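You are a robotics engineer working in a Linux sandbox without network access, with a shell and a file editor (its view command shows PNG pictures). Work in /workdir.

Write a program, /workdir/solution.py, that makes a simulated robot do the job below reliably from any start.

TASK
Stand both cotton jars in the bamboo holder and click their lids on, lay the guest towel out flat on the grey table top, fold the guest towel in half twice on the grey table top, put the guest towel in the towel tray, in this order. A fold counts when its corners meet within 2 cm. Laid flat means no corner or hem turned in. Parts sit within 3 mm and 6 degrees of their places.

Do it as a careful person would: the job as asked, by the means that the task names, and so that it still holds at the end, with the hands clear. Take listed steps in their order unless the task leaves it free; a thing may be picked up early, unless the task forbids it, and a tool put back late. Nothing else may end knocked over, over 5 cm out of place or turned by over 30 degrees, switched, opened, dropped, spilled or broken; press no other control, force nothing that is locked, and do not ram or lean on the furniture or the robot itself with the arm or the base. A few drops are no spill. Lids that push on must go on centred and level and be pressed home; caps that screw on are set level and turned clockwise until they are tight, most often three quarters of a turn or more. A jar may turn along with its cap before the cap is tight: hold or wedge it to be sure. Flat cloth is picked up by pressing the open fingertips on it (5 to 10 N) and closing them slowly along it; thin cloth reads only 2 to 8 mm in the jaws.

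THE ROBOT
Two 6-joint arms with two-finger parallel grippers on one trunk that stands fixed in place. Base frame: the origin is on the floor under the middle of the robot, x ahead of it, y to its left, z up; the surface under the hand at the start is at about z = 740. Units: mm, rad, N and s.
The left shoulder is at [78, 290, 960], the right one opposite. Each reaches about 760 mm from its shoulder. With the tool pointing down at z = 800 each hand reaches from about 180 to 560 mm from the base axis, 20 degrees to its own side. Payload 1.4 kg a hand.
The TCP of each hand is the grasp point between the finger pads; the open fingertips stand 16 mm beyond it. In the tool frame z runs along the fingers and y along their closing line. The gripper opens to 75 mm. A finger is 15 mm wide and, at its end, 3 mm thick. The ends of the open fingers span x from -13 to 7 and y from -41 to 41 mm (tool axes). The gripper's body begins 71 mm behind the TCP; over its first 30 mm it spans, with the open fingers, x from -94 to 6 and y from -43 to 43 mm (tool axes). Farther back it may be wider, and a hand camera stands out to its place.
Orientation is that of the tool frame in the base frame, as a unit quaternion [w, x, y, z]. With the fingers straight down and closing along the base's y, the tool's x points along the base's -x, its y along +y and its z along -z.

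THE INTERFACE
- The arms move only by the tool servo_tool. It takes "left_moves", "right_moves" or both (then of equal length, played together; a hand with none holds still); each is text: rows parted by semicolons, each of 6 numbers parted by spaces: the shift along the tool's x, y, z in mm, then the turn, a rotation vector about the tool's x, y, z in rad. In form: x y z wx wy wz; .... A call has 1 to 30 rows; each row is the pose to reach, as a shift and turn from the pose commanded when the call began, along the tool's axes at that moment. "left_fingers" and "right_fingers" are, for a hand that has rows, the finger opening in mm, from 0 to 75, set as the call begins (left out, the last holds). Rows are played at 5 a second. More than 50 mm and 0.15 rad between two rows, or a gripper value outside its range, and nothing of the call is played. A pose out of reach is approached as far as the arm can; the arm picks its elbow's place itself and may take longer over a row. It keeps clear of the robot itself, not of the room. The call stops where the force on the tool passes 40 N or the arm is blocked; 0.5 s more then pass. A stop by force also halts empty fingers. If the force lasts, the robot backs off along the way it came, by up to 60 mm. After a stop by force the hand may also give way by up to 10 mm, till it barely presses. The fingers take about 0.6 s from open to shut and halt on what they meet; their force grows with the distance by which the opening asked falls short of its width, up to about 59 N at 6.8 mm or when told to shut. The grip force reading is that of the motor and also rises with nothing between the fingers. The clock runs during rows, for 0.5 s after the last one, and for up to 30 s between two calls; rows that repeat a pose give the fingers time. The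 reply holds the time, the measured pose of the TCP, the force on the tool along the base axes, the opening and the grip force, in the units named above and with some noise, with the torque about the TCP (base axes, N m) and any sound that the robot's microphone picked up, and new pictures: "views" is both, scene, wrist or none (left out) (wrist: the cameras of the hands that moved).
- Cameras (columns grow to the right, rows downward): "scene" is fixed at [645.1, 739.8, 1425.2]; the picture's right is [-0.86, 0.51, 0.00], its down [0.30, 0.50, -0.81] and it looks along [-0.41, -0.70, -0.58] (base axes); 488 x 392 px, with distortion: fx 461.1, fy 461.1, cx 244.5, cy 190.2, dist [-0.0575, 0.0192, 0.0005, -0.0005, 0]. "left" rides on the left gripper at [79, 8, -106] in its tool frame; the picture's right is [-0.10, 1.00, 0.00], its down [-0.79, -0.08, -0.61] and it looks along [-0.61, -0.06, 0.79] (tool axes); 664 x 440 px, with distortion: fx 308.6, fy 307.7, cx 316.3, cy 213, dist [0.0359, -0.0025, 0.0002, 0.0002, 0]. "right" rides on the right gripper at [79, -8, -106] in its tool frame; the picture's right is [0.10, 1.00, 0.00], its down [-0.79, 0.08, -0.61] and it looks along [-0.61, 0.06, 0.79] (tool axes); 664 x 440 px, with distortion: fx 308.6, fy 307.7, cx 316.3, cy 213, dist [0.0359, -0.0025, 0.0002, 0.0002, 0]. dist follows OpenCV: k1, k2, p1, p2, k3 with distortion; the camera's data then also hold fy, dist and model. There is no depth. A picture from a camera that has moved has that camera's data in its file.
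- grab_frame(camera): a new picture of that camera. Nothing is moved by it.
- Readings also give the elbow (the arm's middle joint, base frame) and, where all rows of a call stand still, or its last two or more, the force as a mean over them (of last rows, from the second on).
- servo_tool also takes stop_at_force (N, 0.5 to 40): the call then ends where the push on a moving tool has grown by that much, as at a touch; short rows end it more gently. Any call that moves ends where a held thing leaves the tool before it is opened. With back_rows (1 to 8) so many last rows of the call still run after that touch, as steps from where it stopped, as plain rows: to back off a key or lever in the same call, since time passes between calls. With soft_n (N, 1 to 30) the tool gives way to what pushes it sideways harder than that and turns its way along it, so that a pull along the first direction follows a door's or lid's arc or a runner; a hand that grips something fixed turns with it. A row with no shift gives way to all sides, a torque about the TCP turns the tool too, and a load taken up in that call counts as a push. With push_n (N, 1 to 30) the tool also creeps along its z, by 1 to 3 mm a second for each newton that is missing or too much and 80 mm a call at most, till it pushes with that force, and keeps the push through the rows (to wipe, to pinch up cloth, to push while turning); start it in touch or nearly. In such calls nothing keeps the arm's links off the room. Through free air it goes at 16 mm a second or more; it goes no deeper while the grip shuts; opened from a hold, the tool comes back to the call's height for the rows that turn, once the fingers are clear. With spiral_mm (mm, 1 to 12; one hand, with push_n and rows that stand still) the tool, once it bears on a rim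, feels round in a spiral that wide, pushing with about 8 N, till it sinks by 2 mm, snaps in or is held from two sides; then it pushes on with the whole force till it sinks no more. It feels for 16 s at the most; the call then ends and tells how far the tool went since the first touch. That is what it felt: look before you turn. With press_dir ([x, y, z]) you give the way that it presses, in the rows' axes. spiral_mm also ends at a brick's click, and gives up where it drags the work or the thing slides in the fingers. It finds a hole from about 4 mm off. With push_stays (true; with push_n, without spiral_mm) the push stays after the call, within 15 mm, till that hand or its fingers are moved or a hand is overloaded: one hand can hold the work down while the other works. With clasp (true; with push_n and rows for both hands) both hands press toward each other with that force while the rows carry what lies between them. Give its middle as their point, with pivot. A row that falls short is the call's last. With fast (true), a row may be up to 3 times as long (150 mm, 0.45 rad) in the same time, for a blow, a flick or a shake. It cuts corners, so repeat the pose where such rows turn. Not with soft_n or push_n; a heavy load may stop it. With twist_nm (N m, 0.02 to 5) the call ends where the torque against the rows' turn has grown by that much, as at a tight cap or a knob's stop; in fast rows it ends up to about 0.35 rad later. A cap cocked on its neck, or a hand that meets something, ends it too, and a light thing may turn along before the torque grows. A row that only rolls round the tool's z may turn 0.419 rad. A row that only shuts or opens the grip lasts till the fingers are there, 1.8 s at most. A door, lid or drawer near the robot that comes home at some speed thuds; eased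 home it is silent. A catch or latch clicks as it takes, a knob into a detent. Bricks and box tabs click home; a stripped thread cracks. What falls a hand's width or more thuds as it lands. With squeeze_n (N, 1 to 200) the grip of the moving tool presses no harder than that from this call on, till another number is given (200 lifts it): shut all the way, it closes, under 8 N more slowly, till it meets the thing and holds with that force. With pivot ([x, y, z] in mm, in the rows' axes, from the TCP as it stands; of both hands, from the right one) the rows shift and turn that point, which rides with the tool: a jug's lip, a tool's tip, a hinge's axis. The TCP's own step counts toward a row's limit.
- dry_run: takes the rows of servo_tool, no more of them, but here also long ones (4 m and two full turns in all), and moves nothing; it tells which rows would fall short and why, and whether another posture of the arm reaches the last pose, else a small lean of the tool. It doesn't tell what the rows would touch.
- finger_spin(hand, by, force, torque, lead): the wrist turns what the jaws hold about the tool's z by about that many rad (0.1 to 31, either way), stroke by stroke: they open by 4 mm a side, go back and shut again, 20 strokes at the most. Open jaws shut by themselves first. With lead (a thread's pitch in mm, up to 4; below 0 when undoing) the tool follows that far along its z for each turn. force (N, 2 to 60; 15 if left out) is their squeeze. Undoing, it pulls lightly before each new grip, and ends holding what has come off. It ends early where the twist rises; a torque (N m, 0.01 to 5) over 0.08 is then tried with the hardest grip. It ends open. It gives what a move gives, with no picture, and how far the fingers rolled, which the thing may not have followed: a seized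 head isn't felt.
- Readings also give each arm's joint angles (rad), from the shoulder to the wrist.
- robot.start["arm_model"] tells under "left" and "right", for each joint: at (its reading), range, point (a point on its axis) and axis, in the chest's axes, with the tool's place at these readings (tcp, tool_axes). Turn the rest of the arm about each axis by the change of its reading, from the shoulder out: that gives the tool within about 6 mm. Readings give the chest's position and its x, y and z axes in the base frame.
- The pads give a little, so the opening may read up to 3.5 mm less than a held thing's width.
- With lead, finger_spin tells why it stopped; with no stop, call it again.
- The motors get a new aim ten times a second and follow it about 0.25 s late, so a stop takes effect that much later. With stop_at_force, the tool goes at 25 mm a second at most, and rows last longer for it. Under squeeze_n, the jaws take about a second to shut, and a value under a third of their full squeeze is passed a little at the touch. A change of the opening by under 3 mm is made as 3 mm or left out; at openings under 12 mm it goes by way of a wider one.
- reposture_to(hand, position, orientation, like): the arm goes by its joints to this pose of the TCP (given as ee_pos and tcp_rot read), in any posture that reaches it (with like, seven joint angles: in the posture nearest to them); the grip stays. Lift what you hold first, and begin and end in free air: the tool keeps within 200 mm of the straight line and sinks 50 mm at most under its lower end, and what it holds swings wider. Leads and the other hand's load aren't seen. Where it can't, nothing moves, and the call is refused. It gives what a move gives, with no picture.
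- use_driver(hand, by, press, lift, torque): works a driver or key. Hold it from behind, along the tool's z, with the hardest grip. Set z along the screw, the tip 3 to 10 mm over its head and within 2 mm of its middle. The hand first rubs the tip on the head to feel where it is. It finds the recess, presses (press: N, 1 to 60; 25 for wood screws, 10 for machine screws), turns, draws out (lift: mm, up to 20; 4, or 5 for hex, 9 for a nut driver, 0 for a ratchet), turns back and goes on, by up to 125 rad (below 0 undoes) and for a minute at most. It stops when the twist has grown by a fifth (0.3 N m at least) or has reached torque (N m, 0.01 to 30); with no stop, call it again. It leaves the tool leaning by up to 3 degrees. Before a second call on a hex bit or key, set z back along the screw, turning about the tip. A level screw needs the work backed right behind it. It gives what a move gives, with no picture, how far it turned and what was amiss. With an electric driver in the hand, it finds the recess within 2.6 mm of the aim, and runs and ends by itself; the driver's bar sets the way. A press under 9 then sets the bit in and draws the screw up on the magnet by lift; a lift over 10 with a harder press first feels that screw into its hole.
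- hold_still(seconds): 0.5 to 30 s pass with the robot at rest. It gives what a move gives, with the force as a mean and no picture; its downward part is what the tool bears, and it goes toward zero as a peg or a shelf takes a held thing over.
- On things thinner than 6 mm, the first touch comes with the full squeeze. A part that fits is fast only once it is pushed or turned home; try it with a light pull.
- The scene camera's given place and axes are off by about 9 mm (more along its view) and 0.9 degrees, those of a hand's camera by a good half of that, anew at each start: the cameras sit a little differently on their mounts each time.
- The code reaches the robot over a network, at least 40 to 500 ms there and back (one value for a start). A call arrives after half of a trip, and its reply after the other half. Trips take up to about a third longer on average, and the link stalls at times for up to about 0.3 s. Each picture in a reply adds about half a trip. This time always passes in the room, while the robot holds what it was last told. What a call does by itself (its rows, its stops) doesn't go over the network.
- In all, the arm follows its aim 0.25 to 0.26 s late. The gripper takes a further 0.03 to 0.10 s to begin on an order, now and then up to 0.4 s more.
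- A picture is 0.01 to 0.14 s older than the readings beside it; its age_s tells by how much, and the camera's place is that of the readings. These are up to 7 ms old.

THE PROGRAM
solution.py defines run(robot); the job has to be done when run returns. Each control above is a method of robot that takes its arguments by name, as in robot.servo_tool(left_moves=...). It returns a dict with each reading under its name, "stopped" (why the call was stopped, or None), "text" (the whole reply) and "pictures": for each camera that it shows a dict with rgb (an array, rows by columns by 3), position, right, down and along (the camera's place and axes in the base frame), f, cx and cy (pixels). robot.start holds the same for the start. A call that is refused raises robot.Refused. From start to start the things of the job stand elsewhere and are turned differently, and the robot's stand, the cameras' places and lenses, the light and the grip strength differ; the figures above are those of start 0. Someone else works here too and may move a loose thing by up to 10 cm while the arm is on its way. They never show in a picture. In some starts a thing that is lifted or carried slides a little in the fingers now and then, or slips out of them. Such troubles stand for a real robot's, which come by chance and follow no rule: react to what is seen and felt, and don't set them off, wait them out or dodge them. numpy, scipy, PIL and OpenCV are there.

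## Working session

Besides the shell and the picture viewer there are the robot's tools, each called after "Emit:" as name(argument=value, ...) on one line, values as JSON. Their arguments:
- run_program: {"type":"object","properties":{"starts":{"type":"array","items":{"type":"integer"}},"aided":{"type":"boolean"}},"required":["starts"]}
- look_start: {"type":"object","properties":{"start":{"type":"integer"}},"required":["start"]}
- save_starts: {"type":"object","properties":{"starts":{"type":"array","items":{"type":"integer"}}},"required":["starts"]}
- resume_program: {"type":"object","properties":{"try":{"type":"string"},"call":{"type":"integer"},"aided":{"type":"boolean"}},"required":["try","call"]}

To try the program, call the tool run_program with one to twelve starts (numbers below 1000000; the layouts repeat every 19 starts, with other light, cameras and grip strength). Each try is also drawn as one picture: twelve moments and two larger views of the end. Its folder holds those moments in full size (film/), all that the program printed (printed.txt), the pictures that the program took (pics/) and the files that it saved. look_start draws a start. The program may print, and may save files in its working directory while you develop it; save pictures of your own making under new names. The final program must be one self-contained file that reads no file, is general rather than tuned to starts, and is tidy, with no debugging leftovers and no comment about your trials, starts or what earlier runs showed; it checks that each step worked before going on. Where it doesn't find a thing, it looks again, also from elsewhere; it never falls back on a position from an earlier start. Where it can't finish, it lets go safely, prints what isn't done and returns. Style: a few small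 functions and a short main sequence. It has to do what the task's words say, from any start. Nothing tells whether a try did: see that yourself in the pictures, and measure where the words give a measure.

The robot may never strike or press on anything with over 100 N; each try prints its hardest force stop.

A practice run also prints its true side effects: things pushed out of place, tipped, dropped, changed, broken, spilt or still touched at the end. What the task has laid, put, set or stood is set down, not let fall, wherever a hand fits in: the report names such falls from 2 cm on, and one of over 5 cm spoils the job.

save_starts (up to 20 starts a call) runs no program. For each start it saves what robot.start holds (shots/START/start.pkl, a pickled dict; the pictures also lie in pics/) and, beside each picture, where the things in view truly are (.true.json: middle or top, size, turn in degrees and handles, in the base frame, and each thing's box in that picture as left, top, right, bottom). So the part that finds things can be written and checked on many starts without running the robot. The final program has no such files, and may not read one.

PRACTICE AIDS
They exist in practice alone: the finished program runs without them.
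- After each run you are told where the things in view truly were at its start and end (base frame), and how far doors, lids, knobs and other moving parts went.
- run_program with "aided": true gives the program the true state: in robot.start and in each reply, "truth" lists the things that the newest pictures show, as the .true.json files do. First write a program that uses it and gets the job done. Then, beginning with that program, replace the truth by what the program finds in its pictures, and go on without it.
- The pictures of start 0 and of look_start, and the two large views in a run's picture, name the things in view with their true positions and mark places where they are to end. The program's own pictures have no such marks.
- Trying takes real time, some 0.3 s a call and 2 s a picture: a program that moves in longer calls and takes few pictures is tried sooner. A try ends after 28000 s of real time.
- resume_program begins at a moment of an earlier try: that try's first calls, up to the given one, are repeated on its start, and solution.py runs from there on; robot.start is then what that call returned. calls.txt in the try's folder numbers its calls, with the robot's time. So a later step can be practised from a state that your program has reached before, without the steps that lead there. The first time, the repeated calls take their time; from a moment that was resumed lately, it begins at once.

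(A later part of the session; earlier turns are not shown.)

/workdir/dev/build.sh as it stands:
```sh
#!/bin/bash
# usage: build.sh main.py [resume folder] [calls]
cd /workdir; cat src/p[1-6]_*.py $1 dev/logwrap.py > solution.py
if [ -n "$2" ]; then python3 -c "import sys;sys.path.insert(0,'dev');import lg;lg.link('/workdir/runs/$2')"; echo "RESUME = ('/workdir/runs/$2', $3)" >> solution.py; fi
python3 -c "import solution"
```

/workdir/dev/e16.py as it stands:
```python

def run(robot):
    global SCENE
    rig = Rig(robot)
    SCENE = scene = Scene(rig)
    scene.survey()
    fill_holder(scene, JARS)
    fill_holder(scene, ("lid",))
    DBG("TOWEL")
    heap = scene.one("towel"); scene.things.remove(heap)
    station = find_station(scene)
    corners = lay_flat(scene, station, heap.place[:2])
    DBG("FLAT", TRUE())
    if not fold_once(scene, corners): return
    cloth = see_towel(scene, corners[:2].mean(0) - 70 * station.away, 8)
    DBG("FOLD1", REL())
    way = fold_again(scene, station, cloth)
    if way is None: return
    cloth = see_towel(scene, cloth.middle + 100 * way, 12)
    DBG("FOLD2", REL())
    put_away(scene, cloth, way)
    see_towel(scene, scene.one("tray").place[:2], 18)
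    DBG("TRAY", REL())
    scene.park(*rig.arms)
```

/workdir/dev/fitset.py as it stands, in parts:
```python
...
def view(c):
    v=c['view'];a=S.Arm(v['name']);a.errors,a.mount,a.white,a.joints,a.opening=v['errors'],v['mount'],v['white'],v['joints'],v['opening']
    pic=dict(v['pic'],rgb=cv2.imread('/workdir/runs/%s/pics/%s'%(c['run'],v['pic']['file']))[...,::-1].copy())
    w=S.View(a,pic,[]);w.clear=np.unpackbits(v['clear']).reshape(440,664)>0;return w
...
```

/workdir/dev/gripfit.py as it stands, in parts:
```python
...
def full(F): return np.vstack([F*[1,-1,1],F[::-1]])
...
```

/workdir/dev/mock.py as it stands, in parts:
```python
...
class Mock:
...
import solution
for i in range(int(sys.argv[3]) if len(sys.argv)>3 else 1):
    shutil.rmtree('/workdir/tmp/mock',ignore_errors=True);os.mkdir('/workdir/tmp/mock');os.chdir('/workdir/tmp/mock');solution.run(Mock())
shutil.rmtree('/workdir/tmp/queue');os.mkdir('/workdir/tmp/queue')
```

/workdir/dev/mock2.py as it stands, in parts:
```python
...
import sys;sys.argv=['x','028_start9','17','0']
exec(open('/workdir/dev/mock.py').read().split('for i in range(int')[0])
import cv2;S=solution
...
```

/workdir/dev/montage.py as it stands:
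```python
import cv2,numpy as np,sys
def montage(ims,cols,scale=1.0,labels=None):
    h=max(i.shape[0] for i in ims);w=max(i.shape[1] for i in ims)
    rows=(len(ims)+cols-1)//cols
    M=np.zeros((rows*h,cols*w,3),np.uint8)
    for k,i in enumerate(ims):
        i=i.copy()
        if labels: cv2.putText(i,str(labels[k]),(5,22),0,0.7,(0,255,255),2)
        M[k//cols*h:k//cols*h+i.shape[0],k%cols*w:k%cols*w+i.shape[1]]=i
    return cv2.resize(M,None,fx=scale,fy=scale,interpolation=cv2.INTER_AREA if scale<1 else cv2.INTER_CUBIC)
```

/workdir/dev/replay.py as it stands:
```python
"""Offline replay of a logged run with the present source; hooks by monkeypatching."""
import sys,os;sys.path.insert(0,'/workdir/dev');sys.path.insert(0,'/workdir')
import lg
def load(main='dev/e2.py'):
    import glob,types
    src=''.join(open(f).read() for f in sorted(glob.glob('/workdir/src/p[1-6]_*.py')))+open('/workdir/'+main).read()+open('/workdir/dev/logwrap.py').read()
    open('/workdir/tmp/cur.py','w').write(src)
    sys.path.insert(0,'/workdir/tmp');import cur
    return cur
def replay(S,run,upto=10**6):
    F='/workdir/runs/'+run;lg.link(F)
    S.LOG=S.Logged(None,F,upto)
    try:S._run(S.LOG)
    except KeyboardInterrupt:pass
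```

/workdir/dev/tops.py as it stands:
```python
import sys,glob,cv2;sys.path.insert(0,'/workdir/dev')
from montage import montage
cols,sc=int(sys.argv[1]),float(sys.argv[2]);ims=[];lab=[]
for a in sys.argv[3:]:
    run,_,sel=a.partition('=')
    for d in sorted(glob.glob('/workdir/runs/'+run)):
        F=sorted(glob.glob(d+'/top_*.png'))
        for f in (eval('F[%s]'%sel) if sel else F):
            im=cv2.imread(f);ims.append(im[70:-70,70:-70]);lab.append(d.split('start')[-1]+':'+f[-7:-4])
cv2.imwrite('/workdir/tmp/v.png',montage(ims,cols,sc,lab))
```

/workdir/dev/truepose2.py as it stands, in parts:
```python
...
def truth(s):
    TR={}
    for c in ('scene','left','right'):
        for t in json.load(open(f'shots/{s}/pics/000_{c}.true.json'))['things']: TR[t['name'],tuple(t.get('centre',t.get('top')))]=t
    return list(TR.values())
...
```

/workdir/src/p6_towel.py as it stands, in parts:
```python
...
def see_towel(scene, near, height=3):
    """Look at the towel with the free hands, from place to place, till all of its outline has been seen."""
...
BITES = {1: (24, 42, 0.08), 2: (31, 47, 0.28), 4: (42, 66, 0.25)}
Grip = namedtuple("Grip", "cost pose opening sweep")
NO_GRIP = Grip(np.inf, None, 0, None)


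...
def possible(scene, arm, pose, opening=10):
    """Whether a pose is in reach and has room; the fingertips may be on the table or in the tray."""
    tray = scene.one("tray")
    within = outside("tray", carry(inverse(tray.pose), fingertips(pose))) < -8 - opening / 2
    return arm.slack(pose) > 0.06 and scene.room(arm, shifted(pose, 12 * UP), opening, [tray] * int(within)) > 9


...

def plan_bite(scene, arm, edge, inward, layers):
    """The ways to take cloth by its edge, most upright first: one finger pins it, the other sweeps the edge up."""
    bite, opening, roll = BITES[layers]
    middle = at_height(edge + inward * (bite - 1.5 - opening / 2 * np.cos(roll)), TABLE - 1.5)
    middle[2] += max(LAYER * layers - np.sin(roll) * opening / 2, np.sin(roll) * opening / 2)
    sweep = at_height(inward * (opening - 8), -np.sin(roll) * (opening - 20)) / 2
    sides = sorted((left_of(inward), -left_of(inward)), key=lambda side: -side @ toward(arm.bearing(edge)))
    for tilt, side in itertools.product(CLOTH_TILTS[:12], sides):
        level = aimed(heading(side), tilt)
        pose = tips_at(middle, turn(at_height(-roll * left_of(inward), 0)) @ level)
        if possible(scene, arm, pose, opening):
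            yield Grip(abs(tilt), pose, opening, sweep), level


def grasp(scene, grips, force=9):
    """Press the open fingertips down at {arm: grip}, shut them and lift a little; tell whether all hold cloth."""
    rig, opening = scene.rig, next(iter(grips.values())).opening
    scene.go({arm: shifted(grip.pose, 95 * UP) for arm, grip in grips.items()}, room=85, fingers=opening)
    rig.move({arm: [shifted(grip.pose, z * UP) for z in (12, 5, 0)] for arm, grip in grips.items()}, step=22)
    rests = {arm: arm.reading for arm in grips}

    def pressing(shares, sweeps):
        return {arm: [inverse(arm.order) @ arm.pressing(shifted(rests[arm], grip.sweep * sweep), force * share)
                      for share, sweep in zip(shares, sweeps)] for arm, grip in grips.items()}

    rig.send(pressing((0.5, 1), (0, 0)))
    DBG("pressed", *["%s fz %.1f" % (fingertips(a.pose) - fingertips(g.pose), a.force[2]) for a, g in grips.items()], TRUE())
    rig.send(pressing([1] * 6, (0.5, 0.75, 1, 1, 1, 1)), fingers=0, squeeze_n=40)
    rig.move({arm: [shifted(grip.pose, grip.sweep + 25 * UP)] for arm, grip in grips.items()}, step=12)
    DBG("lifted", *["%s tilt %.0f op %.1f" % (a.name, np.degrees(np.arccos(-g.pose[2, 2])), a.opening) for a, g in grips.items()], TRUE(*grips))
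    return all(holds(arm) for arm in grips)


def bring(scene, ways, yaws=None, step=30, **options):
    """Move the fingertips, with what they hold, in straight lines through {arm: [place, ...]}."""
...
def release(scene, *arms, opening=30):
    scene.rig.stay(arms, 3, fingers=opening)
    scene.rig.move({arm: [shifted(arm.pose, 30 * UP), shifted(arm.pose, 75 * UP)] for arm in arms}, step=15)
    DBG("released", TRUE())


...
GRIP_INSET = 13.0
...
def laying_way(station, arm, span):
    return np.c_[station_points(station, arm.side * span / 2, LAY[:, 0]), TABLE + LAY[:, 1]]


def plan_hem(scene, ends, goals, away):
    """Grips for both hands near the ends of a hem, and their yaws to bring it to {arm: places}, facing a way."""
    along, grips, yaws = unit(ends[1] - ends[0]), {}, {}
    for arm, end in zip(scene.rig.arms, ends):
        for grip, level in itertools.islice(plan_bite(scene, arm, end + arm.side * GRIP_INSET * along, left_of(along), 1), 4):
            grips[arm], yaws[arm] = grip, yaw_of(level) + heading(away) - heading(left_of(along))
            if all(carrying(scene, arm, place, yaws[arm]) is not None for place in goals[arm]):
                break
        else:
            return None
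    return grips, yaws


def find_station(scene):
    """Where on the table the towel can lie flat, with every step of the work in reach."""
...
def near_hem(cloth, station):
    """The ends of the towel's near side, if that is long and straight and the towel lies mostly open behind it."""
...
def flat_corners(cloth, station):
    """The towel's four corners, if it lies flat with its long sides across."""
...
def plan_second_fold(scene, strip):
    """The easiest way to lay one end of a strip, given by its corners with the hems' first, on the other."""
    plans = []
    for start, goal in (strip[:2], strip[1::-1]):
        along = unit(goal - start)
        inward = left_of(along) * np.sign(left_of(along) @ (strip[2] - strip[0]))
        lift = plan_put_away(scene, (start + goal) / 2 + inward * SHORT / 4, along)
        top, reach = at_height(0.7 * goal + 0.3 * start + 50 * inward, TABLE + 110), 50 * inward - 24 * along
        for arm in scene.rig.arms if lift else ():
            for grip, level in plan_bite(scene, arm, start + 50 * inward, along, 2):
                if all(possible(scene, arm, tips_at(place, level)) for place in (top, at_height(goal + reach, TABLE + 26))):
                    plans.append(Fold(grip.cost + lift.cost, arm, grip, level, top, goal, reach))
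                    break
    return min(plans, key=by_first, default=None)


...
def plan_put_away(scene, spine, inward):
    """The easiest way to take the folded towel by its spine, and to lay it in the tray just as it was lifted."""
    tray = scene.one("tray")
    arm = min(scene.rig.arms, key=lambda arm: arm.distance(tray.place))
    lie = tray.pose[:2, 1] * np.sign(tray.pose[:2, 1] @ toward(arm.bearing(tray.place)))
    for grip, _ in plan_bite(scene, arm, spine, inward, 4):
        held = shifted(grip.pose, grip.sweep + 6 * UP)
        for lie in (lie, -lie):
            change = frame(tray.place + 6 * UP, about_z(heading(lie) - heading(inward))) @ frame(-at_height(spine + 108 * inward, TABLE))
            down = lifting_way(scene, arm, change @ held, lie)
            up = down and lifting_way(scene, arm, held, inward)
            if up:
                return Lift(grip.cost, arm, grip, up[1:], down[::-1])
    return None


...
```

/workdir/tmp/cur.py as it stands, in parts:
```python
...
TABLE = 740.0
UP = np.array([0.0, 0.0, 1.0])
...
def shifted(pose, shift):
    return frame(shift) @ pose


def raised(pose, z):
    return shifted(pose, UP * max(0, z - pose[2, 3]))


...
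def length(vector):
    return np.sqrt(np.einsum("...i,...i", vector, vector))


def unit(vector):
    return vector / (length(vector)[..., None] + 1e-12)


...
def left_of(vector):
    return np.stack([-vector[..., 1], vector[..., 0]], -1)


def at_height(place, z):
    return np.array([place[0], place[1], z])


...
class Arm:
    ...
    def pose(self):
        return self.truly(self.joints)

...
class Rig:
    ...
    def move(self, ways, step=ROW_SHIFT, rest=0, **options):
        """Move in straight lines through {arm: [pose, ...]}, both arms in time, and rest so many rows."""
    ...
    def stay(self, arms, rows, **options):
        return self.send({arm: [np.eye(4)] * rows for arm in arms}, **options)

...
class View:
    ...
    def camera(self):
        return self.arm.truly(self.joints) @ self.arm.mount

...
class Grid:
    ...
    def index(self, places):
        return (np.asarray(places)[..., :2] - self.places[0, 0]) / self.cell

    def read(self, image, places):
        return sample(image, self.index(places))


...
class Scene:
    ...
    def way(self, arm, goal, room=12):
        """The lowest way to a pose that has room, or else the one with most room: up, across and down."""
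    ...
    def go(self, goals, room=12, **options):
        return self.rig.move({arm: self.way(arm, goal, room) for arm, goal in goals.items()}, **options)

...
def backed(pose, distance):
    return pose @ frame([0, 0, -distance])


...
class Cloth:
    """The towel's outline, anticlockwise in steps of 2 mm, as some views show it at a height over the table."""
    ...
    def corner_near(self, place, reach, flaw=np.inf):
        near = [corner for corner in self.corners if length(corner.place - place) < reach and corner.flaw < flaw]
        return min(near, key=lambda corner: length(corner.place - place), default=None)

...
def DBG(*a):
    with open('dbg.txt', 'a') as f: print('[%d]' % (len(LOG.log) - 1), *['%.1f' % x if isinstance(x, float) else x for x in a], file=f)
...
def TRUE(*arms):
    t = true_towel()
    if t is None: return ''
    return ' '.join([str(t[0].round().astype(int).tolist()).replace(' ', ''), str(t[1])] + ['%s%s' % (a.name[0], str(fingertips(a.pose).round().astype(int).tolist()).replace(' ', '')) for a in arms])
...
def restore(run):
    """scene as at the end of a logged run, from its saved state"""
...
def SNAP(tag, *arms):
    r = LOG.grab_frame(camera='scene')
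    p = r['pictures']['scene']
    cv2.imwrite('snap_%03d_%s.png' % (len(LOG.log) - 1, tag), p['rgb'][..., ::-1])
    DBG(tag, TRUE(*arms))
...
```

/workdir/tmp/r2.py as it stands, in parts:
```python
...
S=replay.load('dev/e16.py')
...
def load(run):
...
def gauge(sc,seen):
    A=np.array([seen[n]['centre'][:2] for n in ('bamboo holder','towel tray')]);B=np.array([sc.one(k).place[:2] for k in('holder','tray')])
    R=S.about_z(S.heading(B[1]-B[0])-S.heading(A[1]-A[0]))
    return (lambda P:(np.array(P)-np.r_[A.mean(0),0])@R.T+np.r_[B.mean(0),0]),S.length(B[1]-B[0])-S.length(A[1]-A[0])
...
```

View /workdir/tmp/v.png

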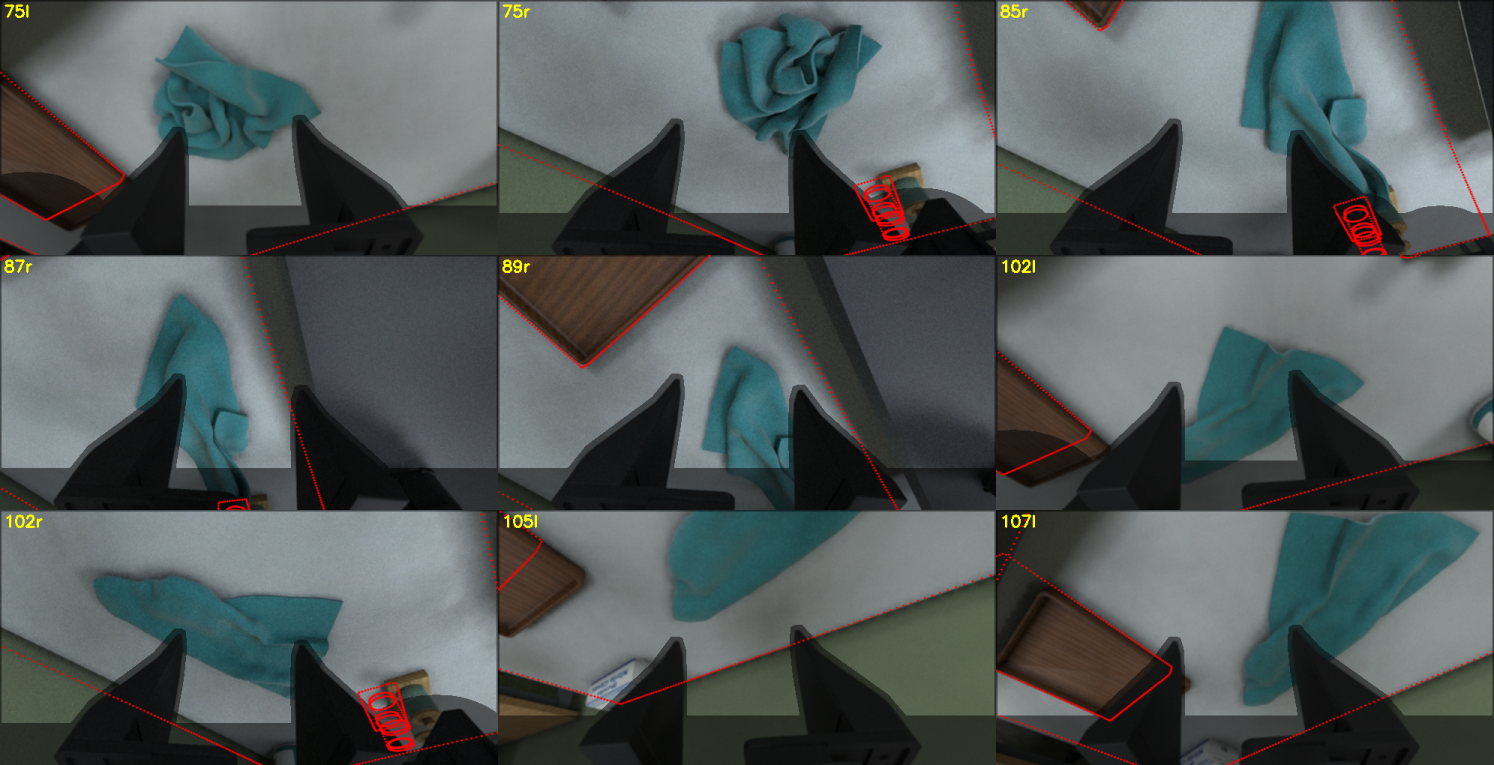

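```bash
cd /workdir; cat > tmp/r4.py <<'E'
import sys;sys.path.insert(0,'/workdir/tmp')
from r2 import *
for run in sys.argv[1:]:
    sc,views=load(run);print(run)
    for v in views:
        t=v.truth['guest towel']
        if t['lies_open']<0.93: continue
        g,d=gauge(sc,v.truth);T=g(t['own_corners'])
        try:c=S.Cloth([v],T.mean(0)[:2])
        except S.Failed: continue
        out=[]
        for p in T:
            k=c.corner_near(p[:2],50,9)
            if k:out.append('%s%s f%.1f'%(p.round().astype(int),k.place-p[:2],k.flaw))
        print(' ',v.i,v.arm.name[0],t['lies_open'],'cam',v.camera[:3,3].round(),' | '.join(out))
E
python3 tmp/r4.py 036_start{5,10,14,17} | cut -c1-210
```

```text
036_start5
  180 l 0.95 cam [ 323.  165. 1087.] [ 334 -197  743][ 4.  -2.9] f1.4
  180 r 0.95 cam [ 301. -149. 1113.] [ 627 -204  743][-0.9 -0.4] f1.6 | [416 202 743][-26.1  27.2] f3.5
  183 r 0.95 cam [ 400. -164. 1039.] 
  185 r 0.95 cam [ 288. -247. 1086.] [ 334 -197  743][ 1.2 -0.5] f0.9 | [ 627 -204  743][-2.2  0.8] f2.1 | [416 202 743][-24.5  34.4] f4.1
  240 l 0.98 cam [ 323.  165. 1088.] [ 272 -157  743][ 0.9 -4.8] f1.5 | [638 205 743][ 6.1 -3.9] f2.9
  240 r 0.98 cam [ 304. -149. 1114.] [ 567 -200  743][ 1.9 -1. ] f1.5 | [402 207 743][-6.3 41.4] f3.8
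  243 l 0.98 cam [ 234.  178. 1094.] 
036_start10
  172 l 0.97 cam [ 292.  150. 1112.] [ 258 -201  746][ 1.5 -4.5] f1.3
  172 r 0.97 cam [ 307. -169. 1091.] 
  175 l 0.97 cam [ 246.  255. 1087.] [375 182 743][-10.6   8.8] f4.3 | [612 145 751][ 8.4 -1.6] f2.4
  230 l 0.98 cam [ 293.  151. 1114.] [610 142 745][ 2.6 -5.9] f1.3
  230 r 0.98 cam [ 307. -169. 1089.] [ 544 -244  752][ 8.3 -3.5] f2.2
  233 l 0.98 cam [ 196.  154. 1087.] [326 204 743][-0.3 -0.3] f1.4 | [610 142 745][ 5.  -4.4] f1.4
036_start14
  160 l 1.0 cam [ 294.  118. 1113.] [ 275 -276  743][ 2.6 -6.5] f1.8
  160 r 1.0 cam [ 280. -200. 1088.] [274 141 748][-1.7  3.5] f1.0
  163 l 1.0 cam [ 200.  143. 1094.] [274 141 748][-1.4 -1.2] f1.0 | [565 136 745][ 8.3 -4.5] f6.2
036_start17
```

```bash
cd /workdir; python3 dev/tops.py 5 0.85 036_start5=3: 036_start10=3: ; grep -A200 TOWEL runs/036_start5/dbg.txt | grep -v "^\[[0-9]*\] \(pressed\|sides\)" | sed -n 14,60p | cut -c1-190
```

```text
[133] hanging [[262,-88,1077],[372,-64,810],[288,246,783],[307,195,1067]] 0.22 l[309,191,1060] r[263,-91,1064]
[136] released [[566,-153,743],[377,-102,743],[344,244,743],[624,161,749]] 0.82
[141] seen 3 views [[566,-153,743],[377,-102,743],[344,244,743],[624,161,749]] 0.82
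[141] ROUND 2 share 0.84 hem [[344.0, 244.0], [281.0, -58.0]]
[146] lifted left tilt 5 op 3.5 right tilt 5 op 2.8 [[555,-162,743],[368,-105,743],[361,236,760],[612,181,749]] 0.78 l[358,226,761] r[302,-48,762]
[147] hanging [[314,-123,764],[219,-90,968],[315,199,1062],[320,214,812]] 0.13 l[313,192,1064] r[264,-88,1067]
[150] released [[299,-122,743],[512,-49,755],[639,142,747],[433,190,743]] 0.73
[152] seen 2 views [[299,-122,743],[512,-49,755],[639,142,747],[433,190,743]] 0.73
[152] ROUND 3 share 0.75 hem [[403.0, 206.0], [306.0, -145.0]]
[157] lifted left tilt 5 op 3.5 right tilt 5 op 2.5 [[326,-135,776],[511,-47,755],[635,155,745],[440,179,743]] 0.72 l[416,190,762] r[326,-139,762]
[158] hanging [[256,-112,1079],[259,-126,806],[332,273,842],[315,208,1024]] 0.19 l[316,218,1063] r[259,-116,1063]
[161] released [[550,-188,779],[365,-143,743],[409,259,743],[580,156,749]] 0.77
[169] seen 4 views [[550,-188,779],[365,-143,743],[409,259,743],[580,156,749]] 0.77
[169] ROUND 4 share 0.80 hem [[410.0, 258.0], [332.0, -156.0]]
[174] lifted left tilt 5 op 2.5 right tilt 5 op 4.5 [[538,-196,779],[359,-146,743],[427,252,775],[578,156,749]] 0.73 l[425,244,760] r[353,-147,762]
[175] hanging [[218,-158,840],[257,-130,1044],[320,252,1075],[351,214,782]] 0.17 l[323,244,1061] r[252,-143,1064]
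[178] released [[334,-197,743],[627,-204,743],[643,206,743],[416,202,743]] 0.95
[185] seen 4 views [[334,-197,743],[627,-204,743],[643,206,743],[416,202,743]] 0.95
[185] ROUND 5 share 0.96 hem [[390.0, 221.0], [337.0, -198.0]]
[190] lifted right tilt 0 op 5.0 [[328,-180,776],[615,-211,743],[631,207,743],[416,178,743]] 0.89 r[368,-166,761]
[192] trailed 4.8 [[344,-195,820],[439,-24,757],[489,137,743],[429,60,743]] 0.42 r[386,-186,811]
[196] seen 2 views [[344,-195,820],[439,-24,757],[489,137,743],[429,60,743]] 0.42
[201] lifted left tilt 0 op 7.2 [[345,-195,820],[442,-18,755],[490,154,753],[430,66,743]] 0.39 l[506,157,759]
[205] taut 415.5 [7.0, 5.0] [[223,-169,1061],[315,-12,893],[323,252,1046],[316,157,903]] 0.25 l[323,256,1065] r[257,-154,1067]
[208] released [[546,-219,759],[441,-33,748],[614,197,743],[525,125,743]] 0.52
[213] seen 3 views [[546,-219,759],[441,-33,748],[614,197,743],[525,125,743]] 0.52
[213] ROUND 6 share 0.54 hem False
[213] peak [443.4 -33.4] 2.1 shows 0.019
[213] peak [491.3 166.6] 3.3 shows 0.033
[218] lifted left tilt 6 op 3.5 right tilt 12 op 4.8 [[527,-178,778],[442,-40,748],[610,182,743],[530,138,743]] 0.5 l[533,143,760] r[564,-178,763]
[221] taut 346.1 [3.8, 4.5] [[230,-138,1072],[290,-134,869],[311,253,863],[280,246,1022]] 0.23 l[319,222,1064] r[262,-120,1066]
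[224] released [[523,-193,768],[387,-148,748],[465,257,745],[543,199,748]] 0.67
[229] seen 3 views [[523,-193,768],[387,-148,748],[465,257,745],[543,199,748]] 0.67
[229] ROUND 7 share 0.68 hem [[468.0, 256.0], [390.0, -153.0]]
[234] lifted left tilt 5 op 3.5 right tilt 5 op 2.5 [[524,-198,761],[408,-145,772],[483,247,775],[536,200,748]] 0.63 l[482,241,762] r[409,-146,760]
[235] hanging [[305,-164,787],[251,-135,1075],[317,249,1075],[364,246,785]] 0.2 l[321,244,1062] r[253,-138,1062]
[238] released [[272,-157,743],[567,-200,743],[638,205,743],[402,207,743]] 0.98
[243] seen 3 views [[272,-157,743],[567,-200,743],[638,205,743],[402,207,743]] 0.98
[243] ROUND 8 share 1.00 hem [[382.0, 226.0], [273.0, -161.0]]
[248] lifted left tilt 5 op 5.8 right tilt 5 op 2.8 [[291,-164,762],[566,-201,743],[637,206,743],[400,207,747]] 0.92 l[396,210,760] r[295,-155,763]
[249] hanging [[253,-142,1063],[265,-113,788],[337,292,828],[319,231,1047]] 0.17 l[321,234,1063] r[254,-135,1064]
[252] released [[572,-198,745],[289,-108,743],[420,289,745],[696,192,743]] 1.0
```

View /workdir/tmp/v.png

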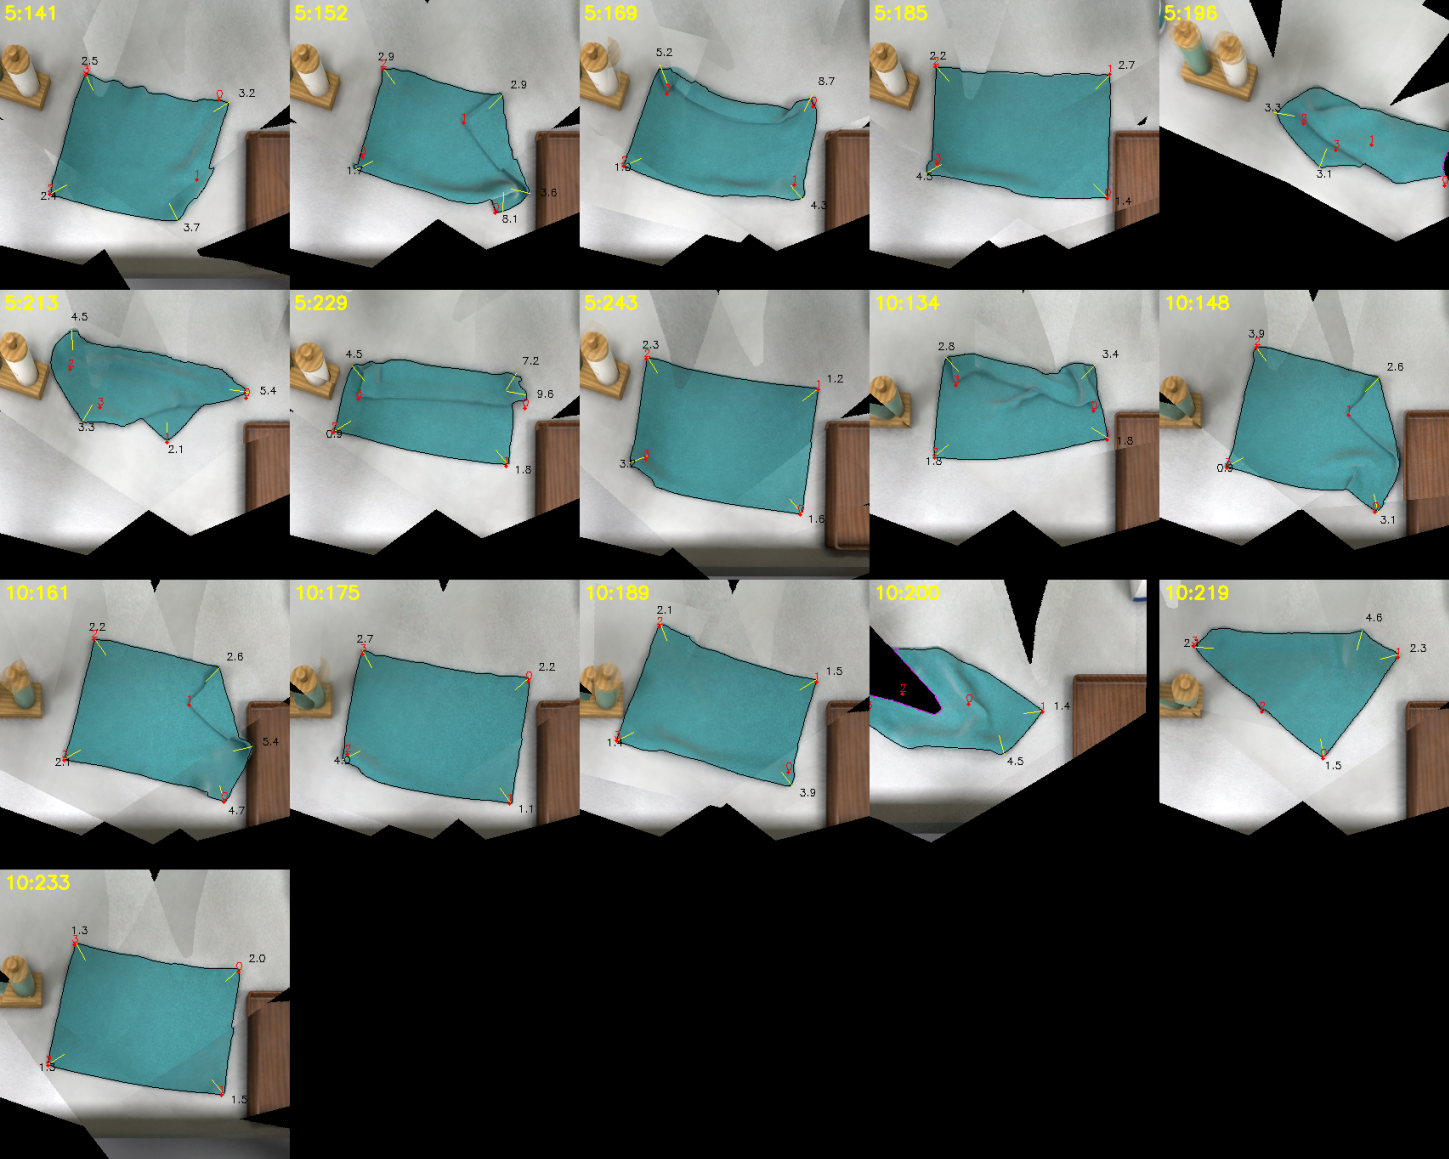

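```bash
cd /workdir; python3 - <<'E'
import re
p='src/p6_towel.py';s=open(p).read()
s=s.replace('''Grip = namedtuple("Grip", "cost pose opening sweep")
NO_GRIP = Grip(np.inf, None, 0, None)
''','''# A grip on an edge has that edge's place and the way into the cloth, and the way and distance to the nearer corner.
Grip = namedtuple("Grip", "cost pose opening sweep edge inward aside", defaults=[None] * 6)
NO_GRIP = Grip(np.inf)
''')
s=s.replace('''def plan_bite(scene, arm, edge, inward, layers):
    """The ways to take cloth by its edge, most upright first: one finger pins it, the other sweeps the edge up."""
    bite, opening, roll = BITES[layers]
''','''def plan_bite(scene, arm, corner, aside, inward, layers):
    """The ways to take cloth by its edge, beside a corner, most upright first: one finger pins it, the other sweeps it up."""
    (bite, opening, roll), edge = BITES[layers], corner + aside
''')
s=s.replace("yield Grip(abs(tilt), pose, opening, sweep), level","yield Grip(abs(tilt), pose, opening, sweep, edge, inward, aside), level")
s=s.replace('''def grasp(scene, grips, force=9):
    """Press the open fingertips down at {arm: grip}, shut them and lift a little; tell whether all hold cloth."""
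    rig, opening = scene.rig, next(iter(grips.values())).opening
    scene.go({arm: shifted(grip.pose, 95 * UP) for arm, grip in grips.items()}, room=85, fingers=opening)
    rig.move(''','''def aim_again(view, grip):
    """A grip on an edge, moved to where a close view shows that edge and its corner."""
    cloth, inset = Cloth([view], grip.edge, 2 + grip.pose[2, 3] - TABLE - 16), length(grip.aside)
    axes = np.array([unit(grip.aside), grip.inward])
    rim = (cloth.outline[~cloth.hidden] - grip.edge) @ axes.T
    near = rim[length(rim + [inset, 0]) < 50]
    side = 0.0
    if len(near) > 20:
        side = near[near[:, 1] < near[near.sum(1).argmin(), 1] + 15, 0].min() + inset
    edge = rim[(abs(rim[:, 0] - side) < 7) & (abs(rim[:, 1]) < 45), 1]
    shift = [side, np.median(edge) if len(edge) else 0] @ axes
    DBG("aim", view.arm.name, np.array([side, np.median(edge) if len(edge) else np.nan]), "corner", grip.edge + shift - grip.aside)
    return grip._replace(pose=shifted(grip.pose, at_height(shift, 0)), edge=grip.edge + shift)


def grasp(scene, grips, force=9):
    """Press the open fingertips down at {arm: grip}, shut them and lift a little; tell whether all hold cloth."""
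    rig, first, overs = scene.rig, next(iter(grips.values())), {}
    for arm, grip in grips.items():
        poses = [raised(backed(grip.pose, back), grip.pose[2, 3] + 90) for back in (90, 45, 0)]
        overs[arm] = next((pose for pose in poses if possible(scene, arm, pose, grip.opening)), poses[-1])
    scene.go(overs, room=80, fingers=first.opening)
    if first.edge is not None:
        grips = {view.arm: aim_again(view, grips[view.arm]) for view in rig.views(*grips)}
    rig.move(''')
s=s.replace("plan_bite(scene, arm, end + arm.side * GRIP_INSET * along, left_of(along), 1)","plan_bite(scene, arm, end, arm.side * GRIP_INSET * along, left_of(along), 1)")
s=s.replace("plan_bite(scene, arm, start + 50 * inward, along, 2)","plan_bite(scene, arm, start, 50 * inward, along, 2)")
s=s.replace("plan_bite(scene, arm, spine, inward, 4)","plan_bite(scene, arm, spine - 70 * left_of(inward), 70 * left_of(inward), inward, 4)")
s=s.replace("Cloth([view], grip.edge, 2 + grip.pose[2, 3] - TABLE - 16)","Cloth([view], grip.edge, grip.height)").replace('"cost pose opening sweep edge inward aside", defaults=[None] * 6','"cost pose opening sweep edge height inward aside", defaults=[None] * 7').replace("sweep, edge, inward, aside), level","sweep, edge, 3 * layers, inward, aside), level")
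open(p,'w').write(s)
E
cat > dev/e17.py <<'E'

LAYS = {
 'A': (np.array([(-175, 325), (-125, 275), (-50, 200), (35, 115), (100, 40), (124, 10)]), 30),
 'B': (np.array([(-215, 315), (-150, 265), (-70, 225), (20, 155), (90, 60), (124, 10)]), 30),
 'C': (np.array([(-215, 305), (-150, 262), (-70, 215), (20, 145), (90, 60), (124, 10)]), 45),
}
def run(robot):
    global LAY
    rig, scene = restore('036_start14')
    station = find_station(scene)
    near = station.middle
    for name, wait in [('A', 4), ('B', 4), ('C', 2), ('A', 0), ('B', 0), ('C', 0), ('B', 2), ('C', 2)]:
        LAY, step = LAYS[name]
        cloth = see_towel(scene, near)
        corners, ends = flat_corners(cloth, station), near_hem(cloth, station)
        DBG("ROUND", name, wait, "flat", corners is not None, "hem", ends is not None and ends.round().tolist())
        span = length(ends[1] - ends[0]) - 2 * GRIP_INSET
        ways = {arm: laying_way(station, arm, span) for arm in scene.rig.arms}
        plan = plan_hem(scene, ends, {arm: way[[0, -1]] for arm, way in ways.items()}, station.away)
        grasp(scene, plan[0])
        bring(scene, {arm: way[:1] for arm, way in ways.items()}, plan[1])
        DBG("hanging", TRUE(*ways))
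        for k in range(wait):
            rig.stay(rig.arms, 1); DBG("   t %.1f" % rig.reply['clock'], TRUE(*ways))
        if wait == 4: SNAP('hang')
        bring(scene, {arm: way[1:] for arm, way in ways.items()}, plan[1], step=step)
        DBG("laid", TRUE(*ways))
        release(scene, *ways)
    see_towel(scene, near)
E
dev/build.sh dev/e17.py; grep station runs/036_start14/dbg.txt; sed -i 's/^states=.*/states=[R(300,590,-261,151)]/' /dev/null; cat > dev/mock3.py <<'E'
"""python3 dev/mock3.py RUN IDX: any towel experiment on an ideal robot, towel always flat"""
import sys;sys.argv=['x',*sys.argv[1:3],'0']
exec(open('/workdir/dev/mock.py').read().split('for i in range(int')[0])
import cv2;S=solution
shutil.rmtree('/workdir/tmp/mock',ignore_errors=True);os.mkdir('/workdir/tmp/mock');os.chdir('/workdir/tmp/mock')
def ev(views,colour,grid,z):
    im=np.full(grid.places.shape[:2],-1,np.float32);P=np.array([(285,-280),(575,-280),(575,130),(285,130)],float)
    cv2.fillPoly(im,[grid.index(P).round().astype(np.int32)],1);return im
S.evidence=ev
S.run(Mock());os.system('cat err.txt 2>/dev/null; cut -c1-110 dbg.txt | head -%s'%os.environ.get('N',14))
E
python3 dev/mock3.py 036_start14 163
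```

```text
[73] station 17.4 [430. -70.] 0.0
[0] station 17.4 [430. -70.] 0.0
[2] seen 2 views [[274,141,748],[565,136,745],[568,-274,749],[275,-276,743]] 1.0
[2] sides [410. 410. 288. 288.] share 0.99 [[574.0, 130.0], [574.0, -280.0], [286.0, 130.0], [286.0, -280.0]]
[2] ROUND A 4 flat True hem [[286.0, 130.0], [286.0, -280.0]]
[4] aim left [ 1. -2.] corner [284. 129.]
[4] aim right [-1. -0.] corner [ 286. -281.]
[6] pressed [-3.9  1.  -2.9] fz 1.2 [-4.4  1.3 -2.3] fz -1.5 [[274,141,748],[565,136,745],[568,-274,749],[275,
[8] lifted left tilt 5 op 4.5 right tilt 5 op 4.5 [[274,141,748],[565,136,745],[568,-274,749],[275,-276,743]] 
[9] hanging [[274,141,748],[565,136,745],[568,-274,749],[275,-276,743]] 1.0 l[255,122,1065] r[255,-262,1065]
[10]    t 401.2 [[274,141,748],[565,136,745],[568,-274,749],[275,-276,743]] 1.0 l[255,122,1065] r[255,-262,106
[11]    t 401.2 [[274,141,748],[565,136,745],[568,-274,749],[275,-276,743]] 1.0 l[255,122,1065] r[255,-262,106
[12]    t 401.2 [[274,141,748],[565,136,745],[568,-274,749],[275,-276,743]] 1.0 l[255,122,1065] r[255,-262,106
[13]    t 401.2 [[274,141,748],[565,136,745],[568,-274,749],[275,-276,743]] 1.0 l[255,122,1065] r[255,-262,106
[14] hang [[274,141,748],[565,136,745],[568,-274,749],[275,-276,743]] 1.0
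calls 115 clock 401.2 real 11sed: couldn't edit /dev/null: not a regular file
```

Emit:
resume_program(try="036_start14", call=163, aided=true)

```text
start 14: the program ran to its end; ended at 734 s after 152 calls; force stops 0; side effects: none; picture: runs/037_start14/film.png
truly, at the start (base frame, mm): bamboo holder middle [449.0, 291.0, 750.0], turned 106.0 degrees; cotton bud jar middle [249.0, 228.0, 775.0], turned -94.0 degrees; cotton pad jar middle [694.0, 150.0, 775.0], turned 37.0 degrees; bamboo lid middle [290.0, 355.0, 754.0], turned 132.0 degrees; bamboo lid middle [275.0, 103.0, 754.0], turned 80.0 degrees; guest towel middle [484.0, -90.0, 759.0], its own corners [[427.0, -85.0, 743.0], [477.0, -197.0, 743.0], [632.0, -8.0, 743.0], [369.0, -44.0, 761.0]], 32% lying open; tray top [388.0, -475.0, 746.0], turned -90.0 degrees; towel tray middle [388.0, -475.0, 752.0], turned -90.0 degrees
truly, at the end (base frame, mm): bamboo holder middle [449.0, 291.0, 750.0], turned 107.0 degrees; cotton bud jar middle [461.0, 250.0, 783.0], turned -80.0 degrees; cotton pad jar middle [436.0, 333.0, 783.0], turned 56.0 degrees; bamboo lid middle [461.0, 250.0, 826.0], turned 110.0 degrees; bamboo lid middle [436.0, 333.0, 826.0], turned 129.0 degrees; guest towel middle [427.0, -73.0, 743.0], its own corners [[281.0, 136.0, 743.0], [571.0, 132.0, 749.0], [578.0, -277.0, 749.0], [284.0, -282.0, 743.0]], 100% lying open; grey table top top [538.0, -100.0, 740.0], turned -90.0 degrees; tray top [388.0, -475.0, 746.0], turned -90.0 degrees; towel tray middle [388.0, -475.0, 752.0], turned -90.0 degrees
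calls 153 clock 733.9 real 633
```

```bash
cd /workdir; grep -v "seen\|pressed" runs/037_start14/dbg.txt | cut -c1-170
```

```text
[0] station 17.4 [430. -70.] 0.0
[5] sides [406.2 427.4 295.  297. ] share 1.02 [[569.0, 129.0], [571.0, -277.0], [274.0, 143.0], [275.0, -285.0]]
[5] ROUND A 4 flat False hem [[274.0, 143.0], [275.0, -285.0]]
[7] aim left [ 3. -0.] corner [274.  139.7]
[7] aim right [9. 2.] corner [ 276.5 -275.6]
[11] lifted left tilt 5 op 2.5 right tilt 5 op 2.5 [[293,141,764],[565,137,745],[567,-275,748],[292,-276,765]] 0.98 l[292,126,762] r[294,-262,764]
[12] hanging [[256,141,1063],[257,142,781],[291,-271,773],[251,-280,1064]] 0.11 l[255,130,1063] r[254,-269,1063]
[13]    t 430.7 [[256,141,1064],[245,142,782],[280,-271,771],[251,-280,1064]] 0.09 l[255,130,1064] r[254,-269,1063]
[14]    t 431.6 [[256,141,1064],[242,142,782],[279,-271,771],[251,-280,1064]] 0.1 l[255,130,1064] r[254,-269,1063]
[15]    t 432.4 [[256,141,1064],[245,142,782],[283,-271,772],[251,-280,1064]] 0.09 l[255,130,1064] r[254,-269,1063]
[16]    t 433.3 [[256,141,1064],[249,142,782],[287,-271,772],[251,-280,1064]] 0.1 l[255,130,1064] r[254,-269,1063]
[17] hang [[256,141,1064],[247,142,782],[284,-271,772],[251,-280,1064]] 0.09
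[18] laid [[552,141,757],[303,146,744],[281,-272,743],[559,-284,760]] 0.94 l[554,130,756] r[558,-272,753]
[20] released [[591,128,743],[302,146,744],[281,-272,743],[576,-280,750]] 1.0
[25] sides [408.1 422.7 289.1 299.7] share 1.03 [[591.0, 128.0], [582.0, -280.0], [303.0, 148.0], [282.0, -275.0]]
[25] ROUND B 4 flat True hem [[303.0, 148.0], [282.0, -275.0]]
[27] aim left [ 4.9 -1.7] corner [300.8 142.7]
[27] aim right [ 2.9 -0.1] corner [ 282.  -271.7]
[31] lifted left tilt 5 op 2.5 right tilt 5 op 3.6 [[590,130,743],[320,144,768],[300,-267,761],[555,-285,751]] 0.93 l[318,128,762] r[302,-259,763]
[32] hanging [[228,124,774],[218,137,1056],[215,-273,1049],[256,-286,798]] 0.11 l[217,126,1052] r[217,-269,1051]
[33]    t 470.2 [[245,121,775],[218,137,1056],[215,-273,1050],[241,-290,798]] 0.12 l[217,126,1052] r[217,-269,1052]
[34]    t 471.0 [[254,121,776],[218,137,1056],[215,-273,1050],[231,-292,797]] 0.14 l[217,126,1052] r[217,-269,1052]
[35]    t 471.9 [[256,120,777],[218,137,1056],[215,-273,1050],[237,-291,798]] 0.14 l[217,126,1052] r[217,-269,1052]
[36]    t 472.7 [[257,120,777],[218,137,1056],[215,-273,1050],[242,-291,798]] 0.14 l[217,126,1052] r[217,-269,1052]
[37] hang [[257,120,777],[218,137,1056],[215,-273,1050],[238,-291,798]] 0.14
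[38] laid [[277,121,743],[553,141,757],[557,-273,758],[302,-294,743]] 0.93 l[555,129,752] r[556,-268,753]
[40] released [[277,121,743],[573,135,746],[590,-278,750],[303,-294,743]] 1.0
[45] sides [410.4 422.5 299.2 292.8] share 1.03 [[576.0, 132.0], [597.0, -278.0], [277.0, 123.0], [305.0, -299.0]]
[45] ROUND C 2 flat True hem [[277.0, 123.0], [305.0, -299.0]]
[47] aim left [ 3.4 -0.2] corner [277.  119.2]
[47] aim right [12.9  0.5] corner [ 305.1 -286. ]
[51] lifted left tilt 5 op 3.6 right tilt 5 op 2.5 [[297,119,761],[551,140,746],[591,-274,748],[319,-287,772]] 0.94 l[296,108,762] r[321,-272,764]
[52] hanging [[216,130,1041],[244,152,795],[186,-255,756],[208,-277,1048]] 0.14 l[215,125,1043] r[214,-265,1042]
[53]    t 514.1 [[216,130,1041],[221,156,795],[198,-256,755],[208,-277,1048]] 0.11 l[215,125,1043] r[214,-265,1042]
[54]    t 515.0 [[216,130,1041],[231,157,795],[211,-256,755],[208,-277,1048]] 0.1 l[215,125,1043] r[214,-265,1042]
[55] laid [[555,133,751],[322,133,743],[279,-265,743],[558,-279,765]] 0.93 l[556,126,754] r[557,-266,754]
[57] released [[588,141,743],[322,133,743],[280,-265,744],[575,-271,749]] 0.99
[62] ROUND A 0 flat False hem [[303.0, 129.0], [281.0, -272.0]]
[64] aim left [-10.2  -1.6] corner [302.2 139.4]
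[64] aim right [ 7.3 -2.4] corner [ 279.2 -264.3]
[68] lifted left tilt 5 op 3.1 right tilt 5 op 3.6 [[585,141,743],[311,141,761],[298,-258,760],[556,-276,749]] 0.93 l[321,125,761] r[300,-251,762]
[69] hanging [[287,135,795],[244,129,1061],[253,-262,1061],[283,-274,805]] 0.14 l[254,118,1063] r[254,-258,1062]
[70] laid [[332,141,743],[539,132,751],[558,-262,755],[342,-275,743]] 0.85 l[554,119,751] r[557,-256,751]
[72] released [[332,140,743],[570,140,756],[582,-269,750],[342,-275,743]] 0.91
[77] ROUND B 0 flat False hem [[315.0, 150.0], [323.0, -276.0]]
[79] aim left [11.1 -2.9] corner [312.6 138.4]
[79] aim right [11.5  0.1] corner [ 323.2 -264.8]
[83] lifted left tilt 5 op 4.6 right tilt 5 op 3.8 [[332,127,758],[570,142,755],[584,-269,748],[340,-268,746]] 0.86 l[331,124,760] r[340,-251,760]
[84] hanging [[214,121,1051],[242,134,819],[261,-275,814],[222,-276,1037]] 0.14 l[214,123,1053] r[215,-265,1052]
[85] laid [[551,124,747],[335,139,743],[334,-279,744],[552,-272,747]] 0.82 l[554,126,750] r[551,-265,752]
[87] released [[548,122,754],[338,138,743],[334,-279,744],[618,-278,757]] 0.92
[94] sides [404.5 423.1 293.2 297.4] share 1.01 [[631.0, 124.0], [632.0, -281.0], [338.0, 135.0], [335.0, -289.0]]
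[94] ROUND C 0 flat True hem [[338.0, 135.0], [335.0, -289.0]]
[96] aim left [-0.4 -0.3] corner [338. 135.]
[96] aim right [11.  -0.8] corner [ 334.4 -277.5]
[100] lifted left tilt 5 op 2.5 right tilt 5 op 3.4 [[629,124,745],[356,134,771],[350,-273,757],[599,-286,754]] 0.93 l[356,122,761] r[351,-264,760]
[101] hanging [[237,117,763],[213,135,1052],[214,-272,1039],[239,-286,792]] 0.11 l[213,126,1043] r[215,-268,1042]
[102] laid [[274,120,743],[552,135,759],[557,-272,750],[319,-274,743]] 0.93 l[554,125,749] r[555,-266,748]
[104] released [[274,120,743],[567,135,750],[590,-273,752],[319,-274,743]] 0.99
[112] ROUND B 2 flat False hem [[276.0, 121.0], [305.0, -277.0]]
[114] aim left [ 1.6 -4.3] corner [271.9 119. ]
[114] aim right [-17.1   7. ] corner [ 313.  -293.9]
[118] lifted left tilt 5 op 2.5 right tilt 5 op 2.9 [[292,124,761],[566,135,750],[591,-273,752],[326,-275,756]] 0.96 l[291,108,761] r[330,-280,761]
[119] hanging [[216,126,1051],[211,128,772],[193,-275,774],[213,-248,1048]] 0.21 l[214,116,1052] r[214,-256,1053]
[120]    t 665.5 [[216,126,1051],[231,129,772],[220,-277,775],[213,-248,1048]] 0.16 l[214,116,1052] r[214,-256,1053]
[121]    t 666.3 [[216,126,1051],[245,130,773],[239,-276,776],[213,-248,1048]] 0.16 l[214,115,1052] r[214,-256,1053]
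[122] laid [[553,131,754],[273,133,743],[283,-285,743],[556,-253,753]] 0.97 l[555,117,754] r[556,-258,754]
[124] released [[568,132,745],[273,133,743],[282,-285,743],[573,-267,754]] 0.99
[132] sides [401.  415.6 298.7 302.1] share 1.01 [[571.0, 129.0], [584.0, -271.0], [272.0, 129.0], [282.0, -287.0]]
[132] ROUND C 2 flat True hem [[272.0, 129.0], [282.0, -287.0]]
[134] aim left [-0.9  0. ] corner [272.  129.9]
[134] aim right [2.6 0.6] corner [ 282.7 -283.9]
[138] lifted left tilt 5 op 2.5 right tilt 5 op 2.5 [[565,137,743],[290,130,772],[298,-282,761],[569,-271,754]] 0.94 l[290,117,762] r[300,-270,762]
[139] hanging [[219,146,765],[214,135,1052],[213,-274,1040],[216,-269,757]] 0.13 l[214,125,1043] r[215,-265,1042]
[140]    t 708.5 [[226,149,766],[213,135,1053],[213,-274,1040],[219,-267,757]] 0.12 l[213,125,1044] r[215,-265,1042]
[141]    t 709.4 [[233,149,766],[213,135,1053],[213,-274,1040],[233,-266,758]] 0.14 l[213,125,1044] r[215,-265,1042]
[142] laid [[273,139,743],[550,136,758],[557,-275,758],[278,-278,743]] 0.98 l[553,125,749] r[555,-265,754]
[144] released [[272,139,743],[562,136,749],[571,-273,749],[277,-279,743]] 1.0
```

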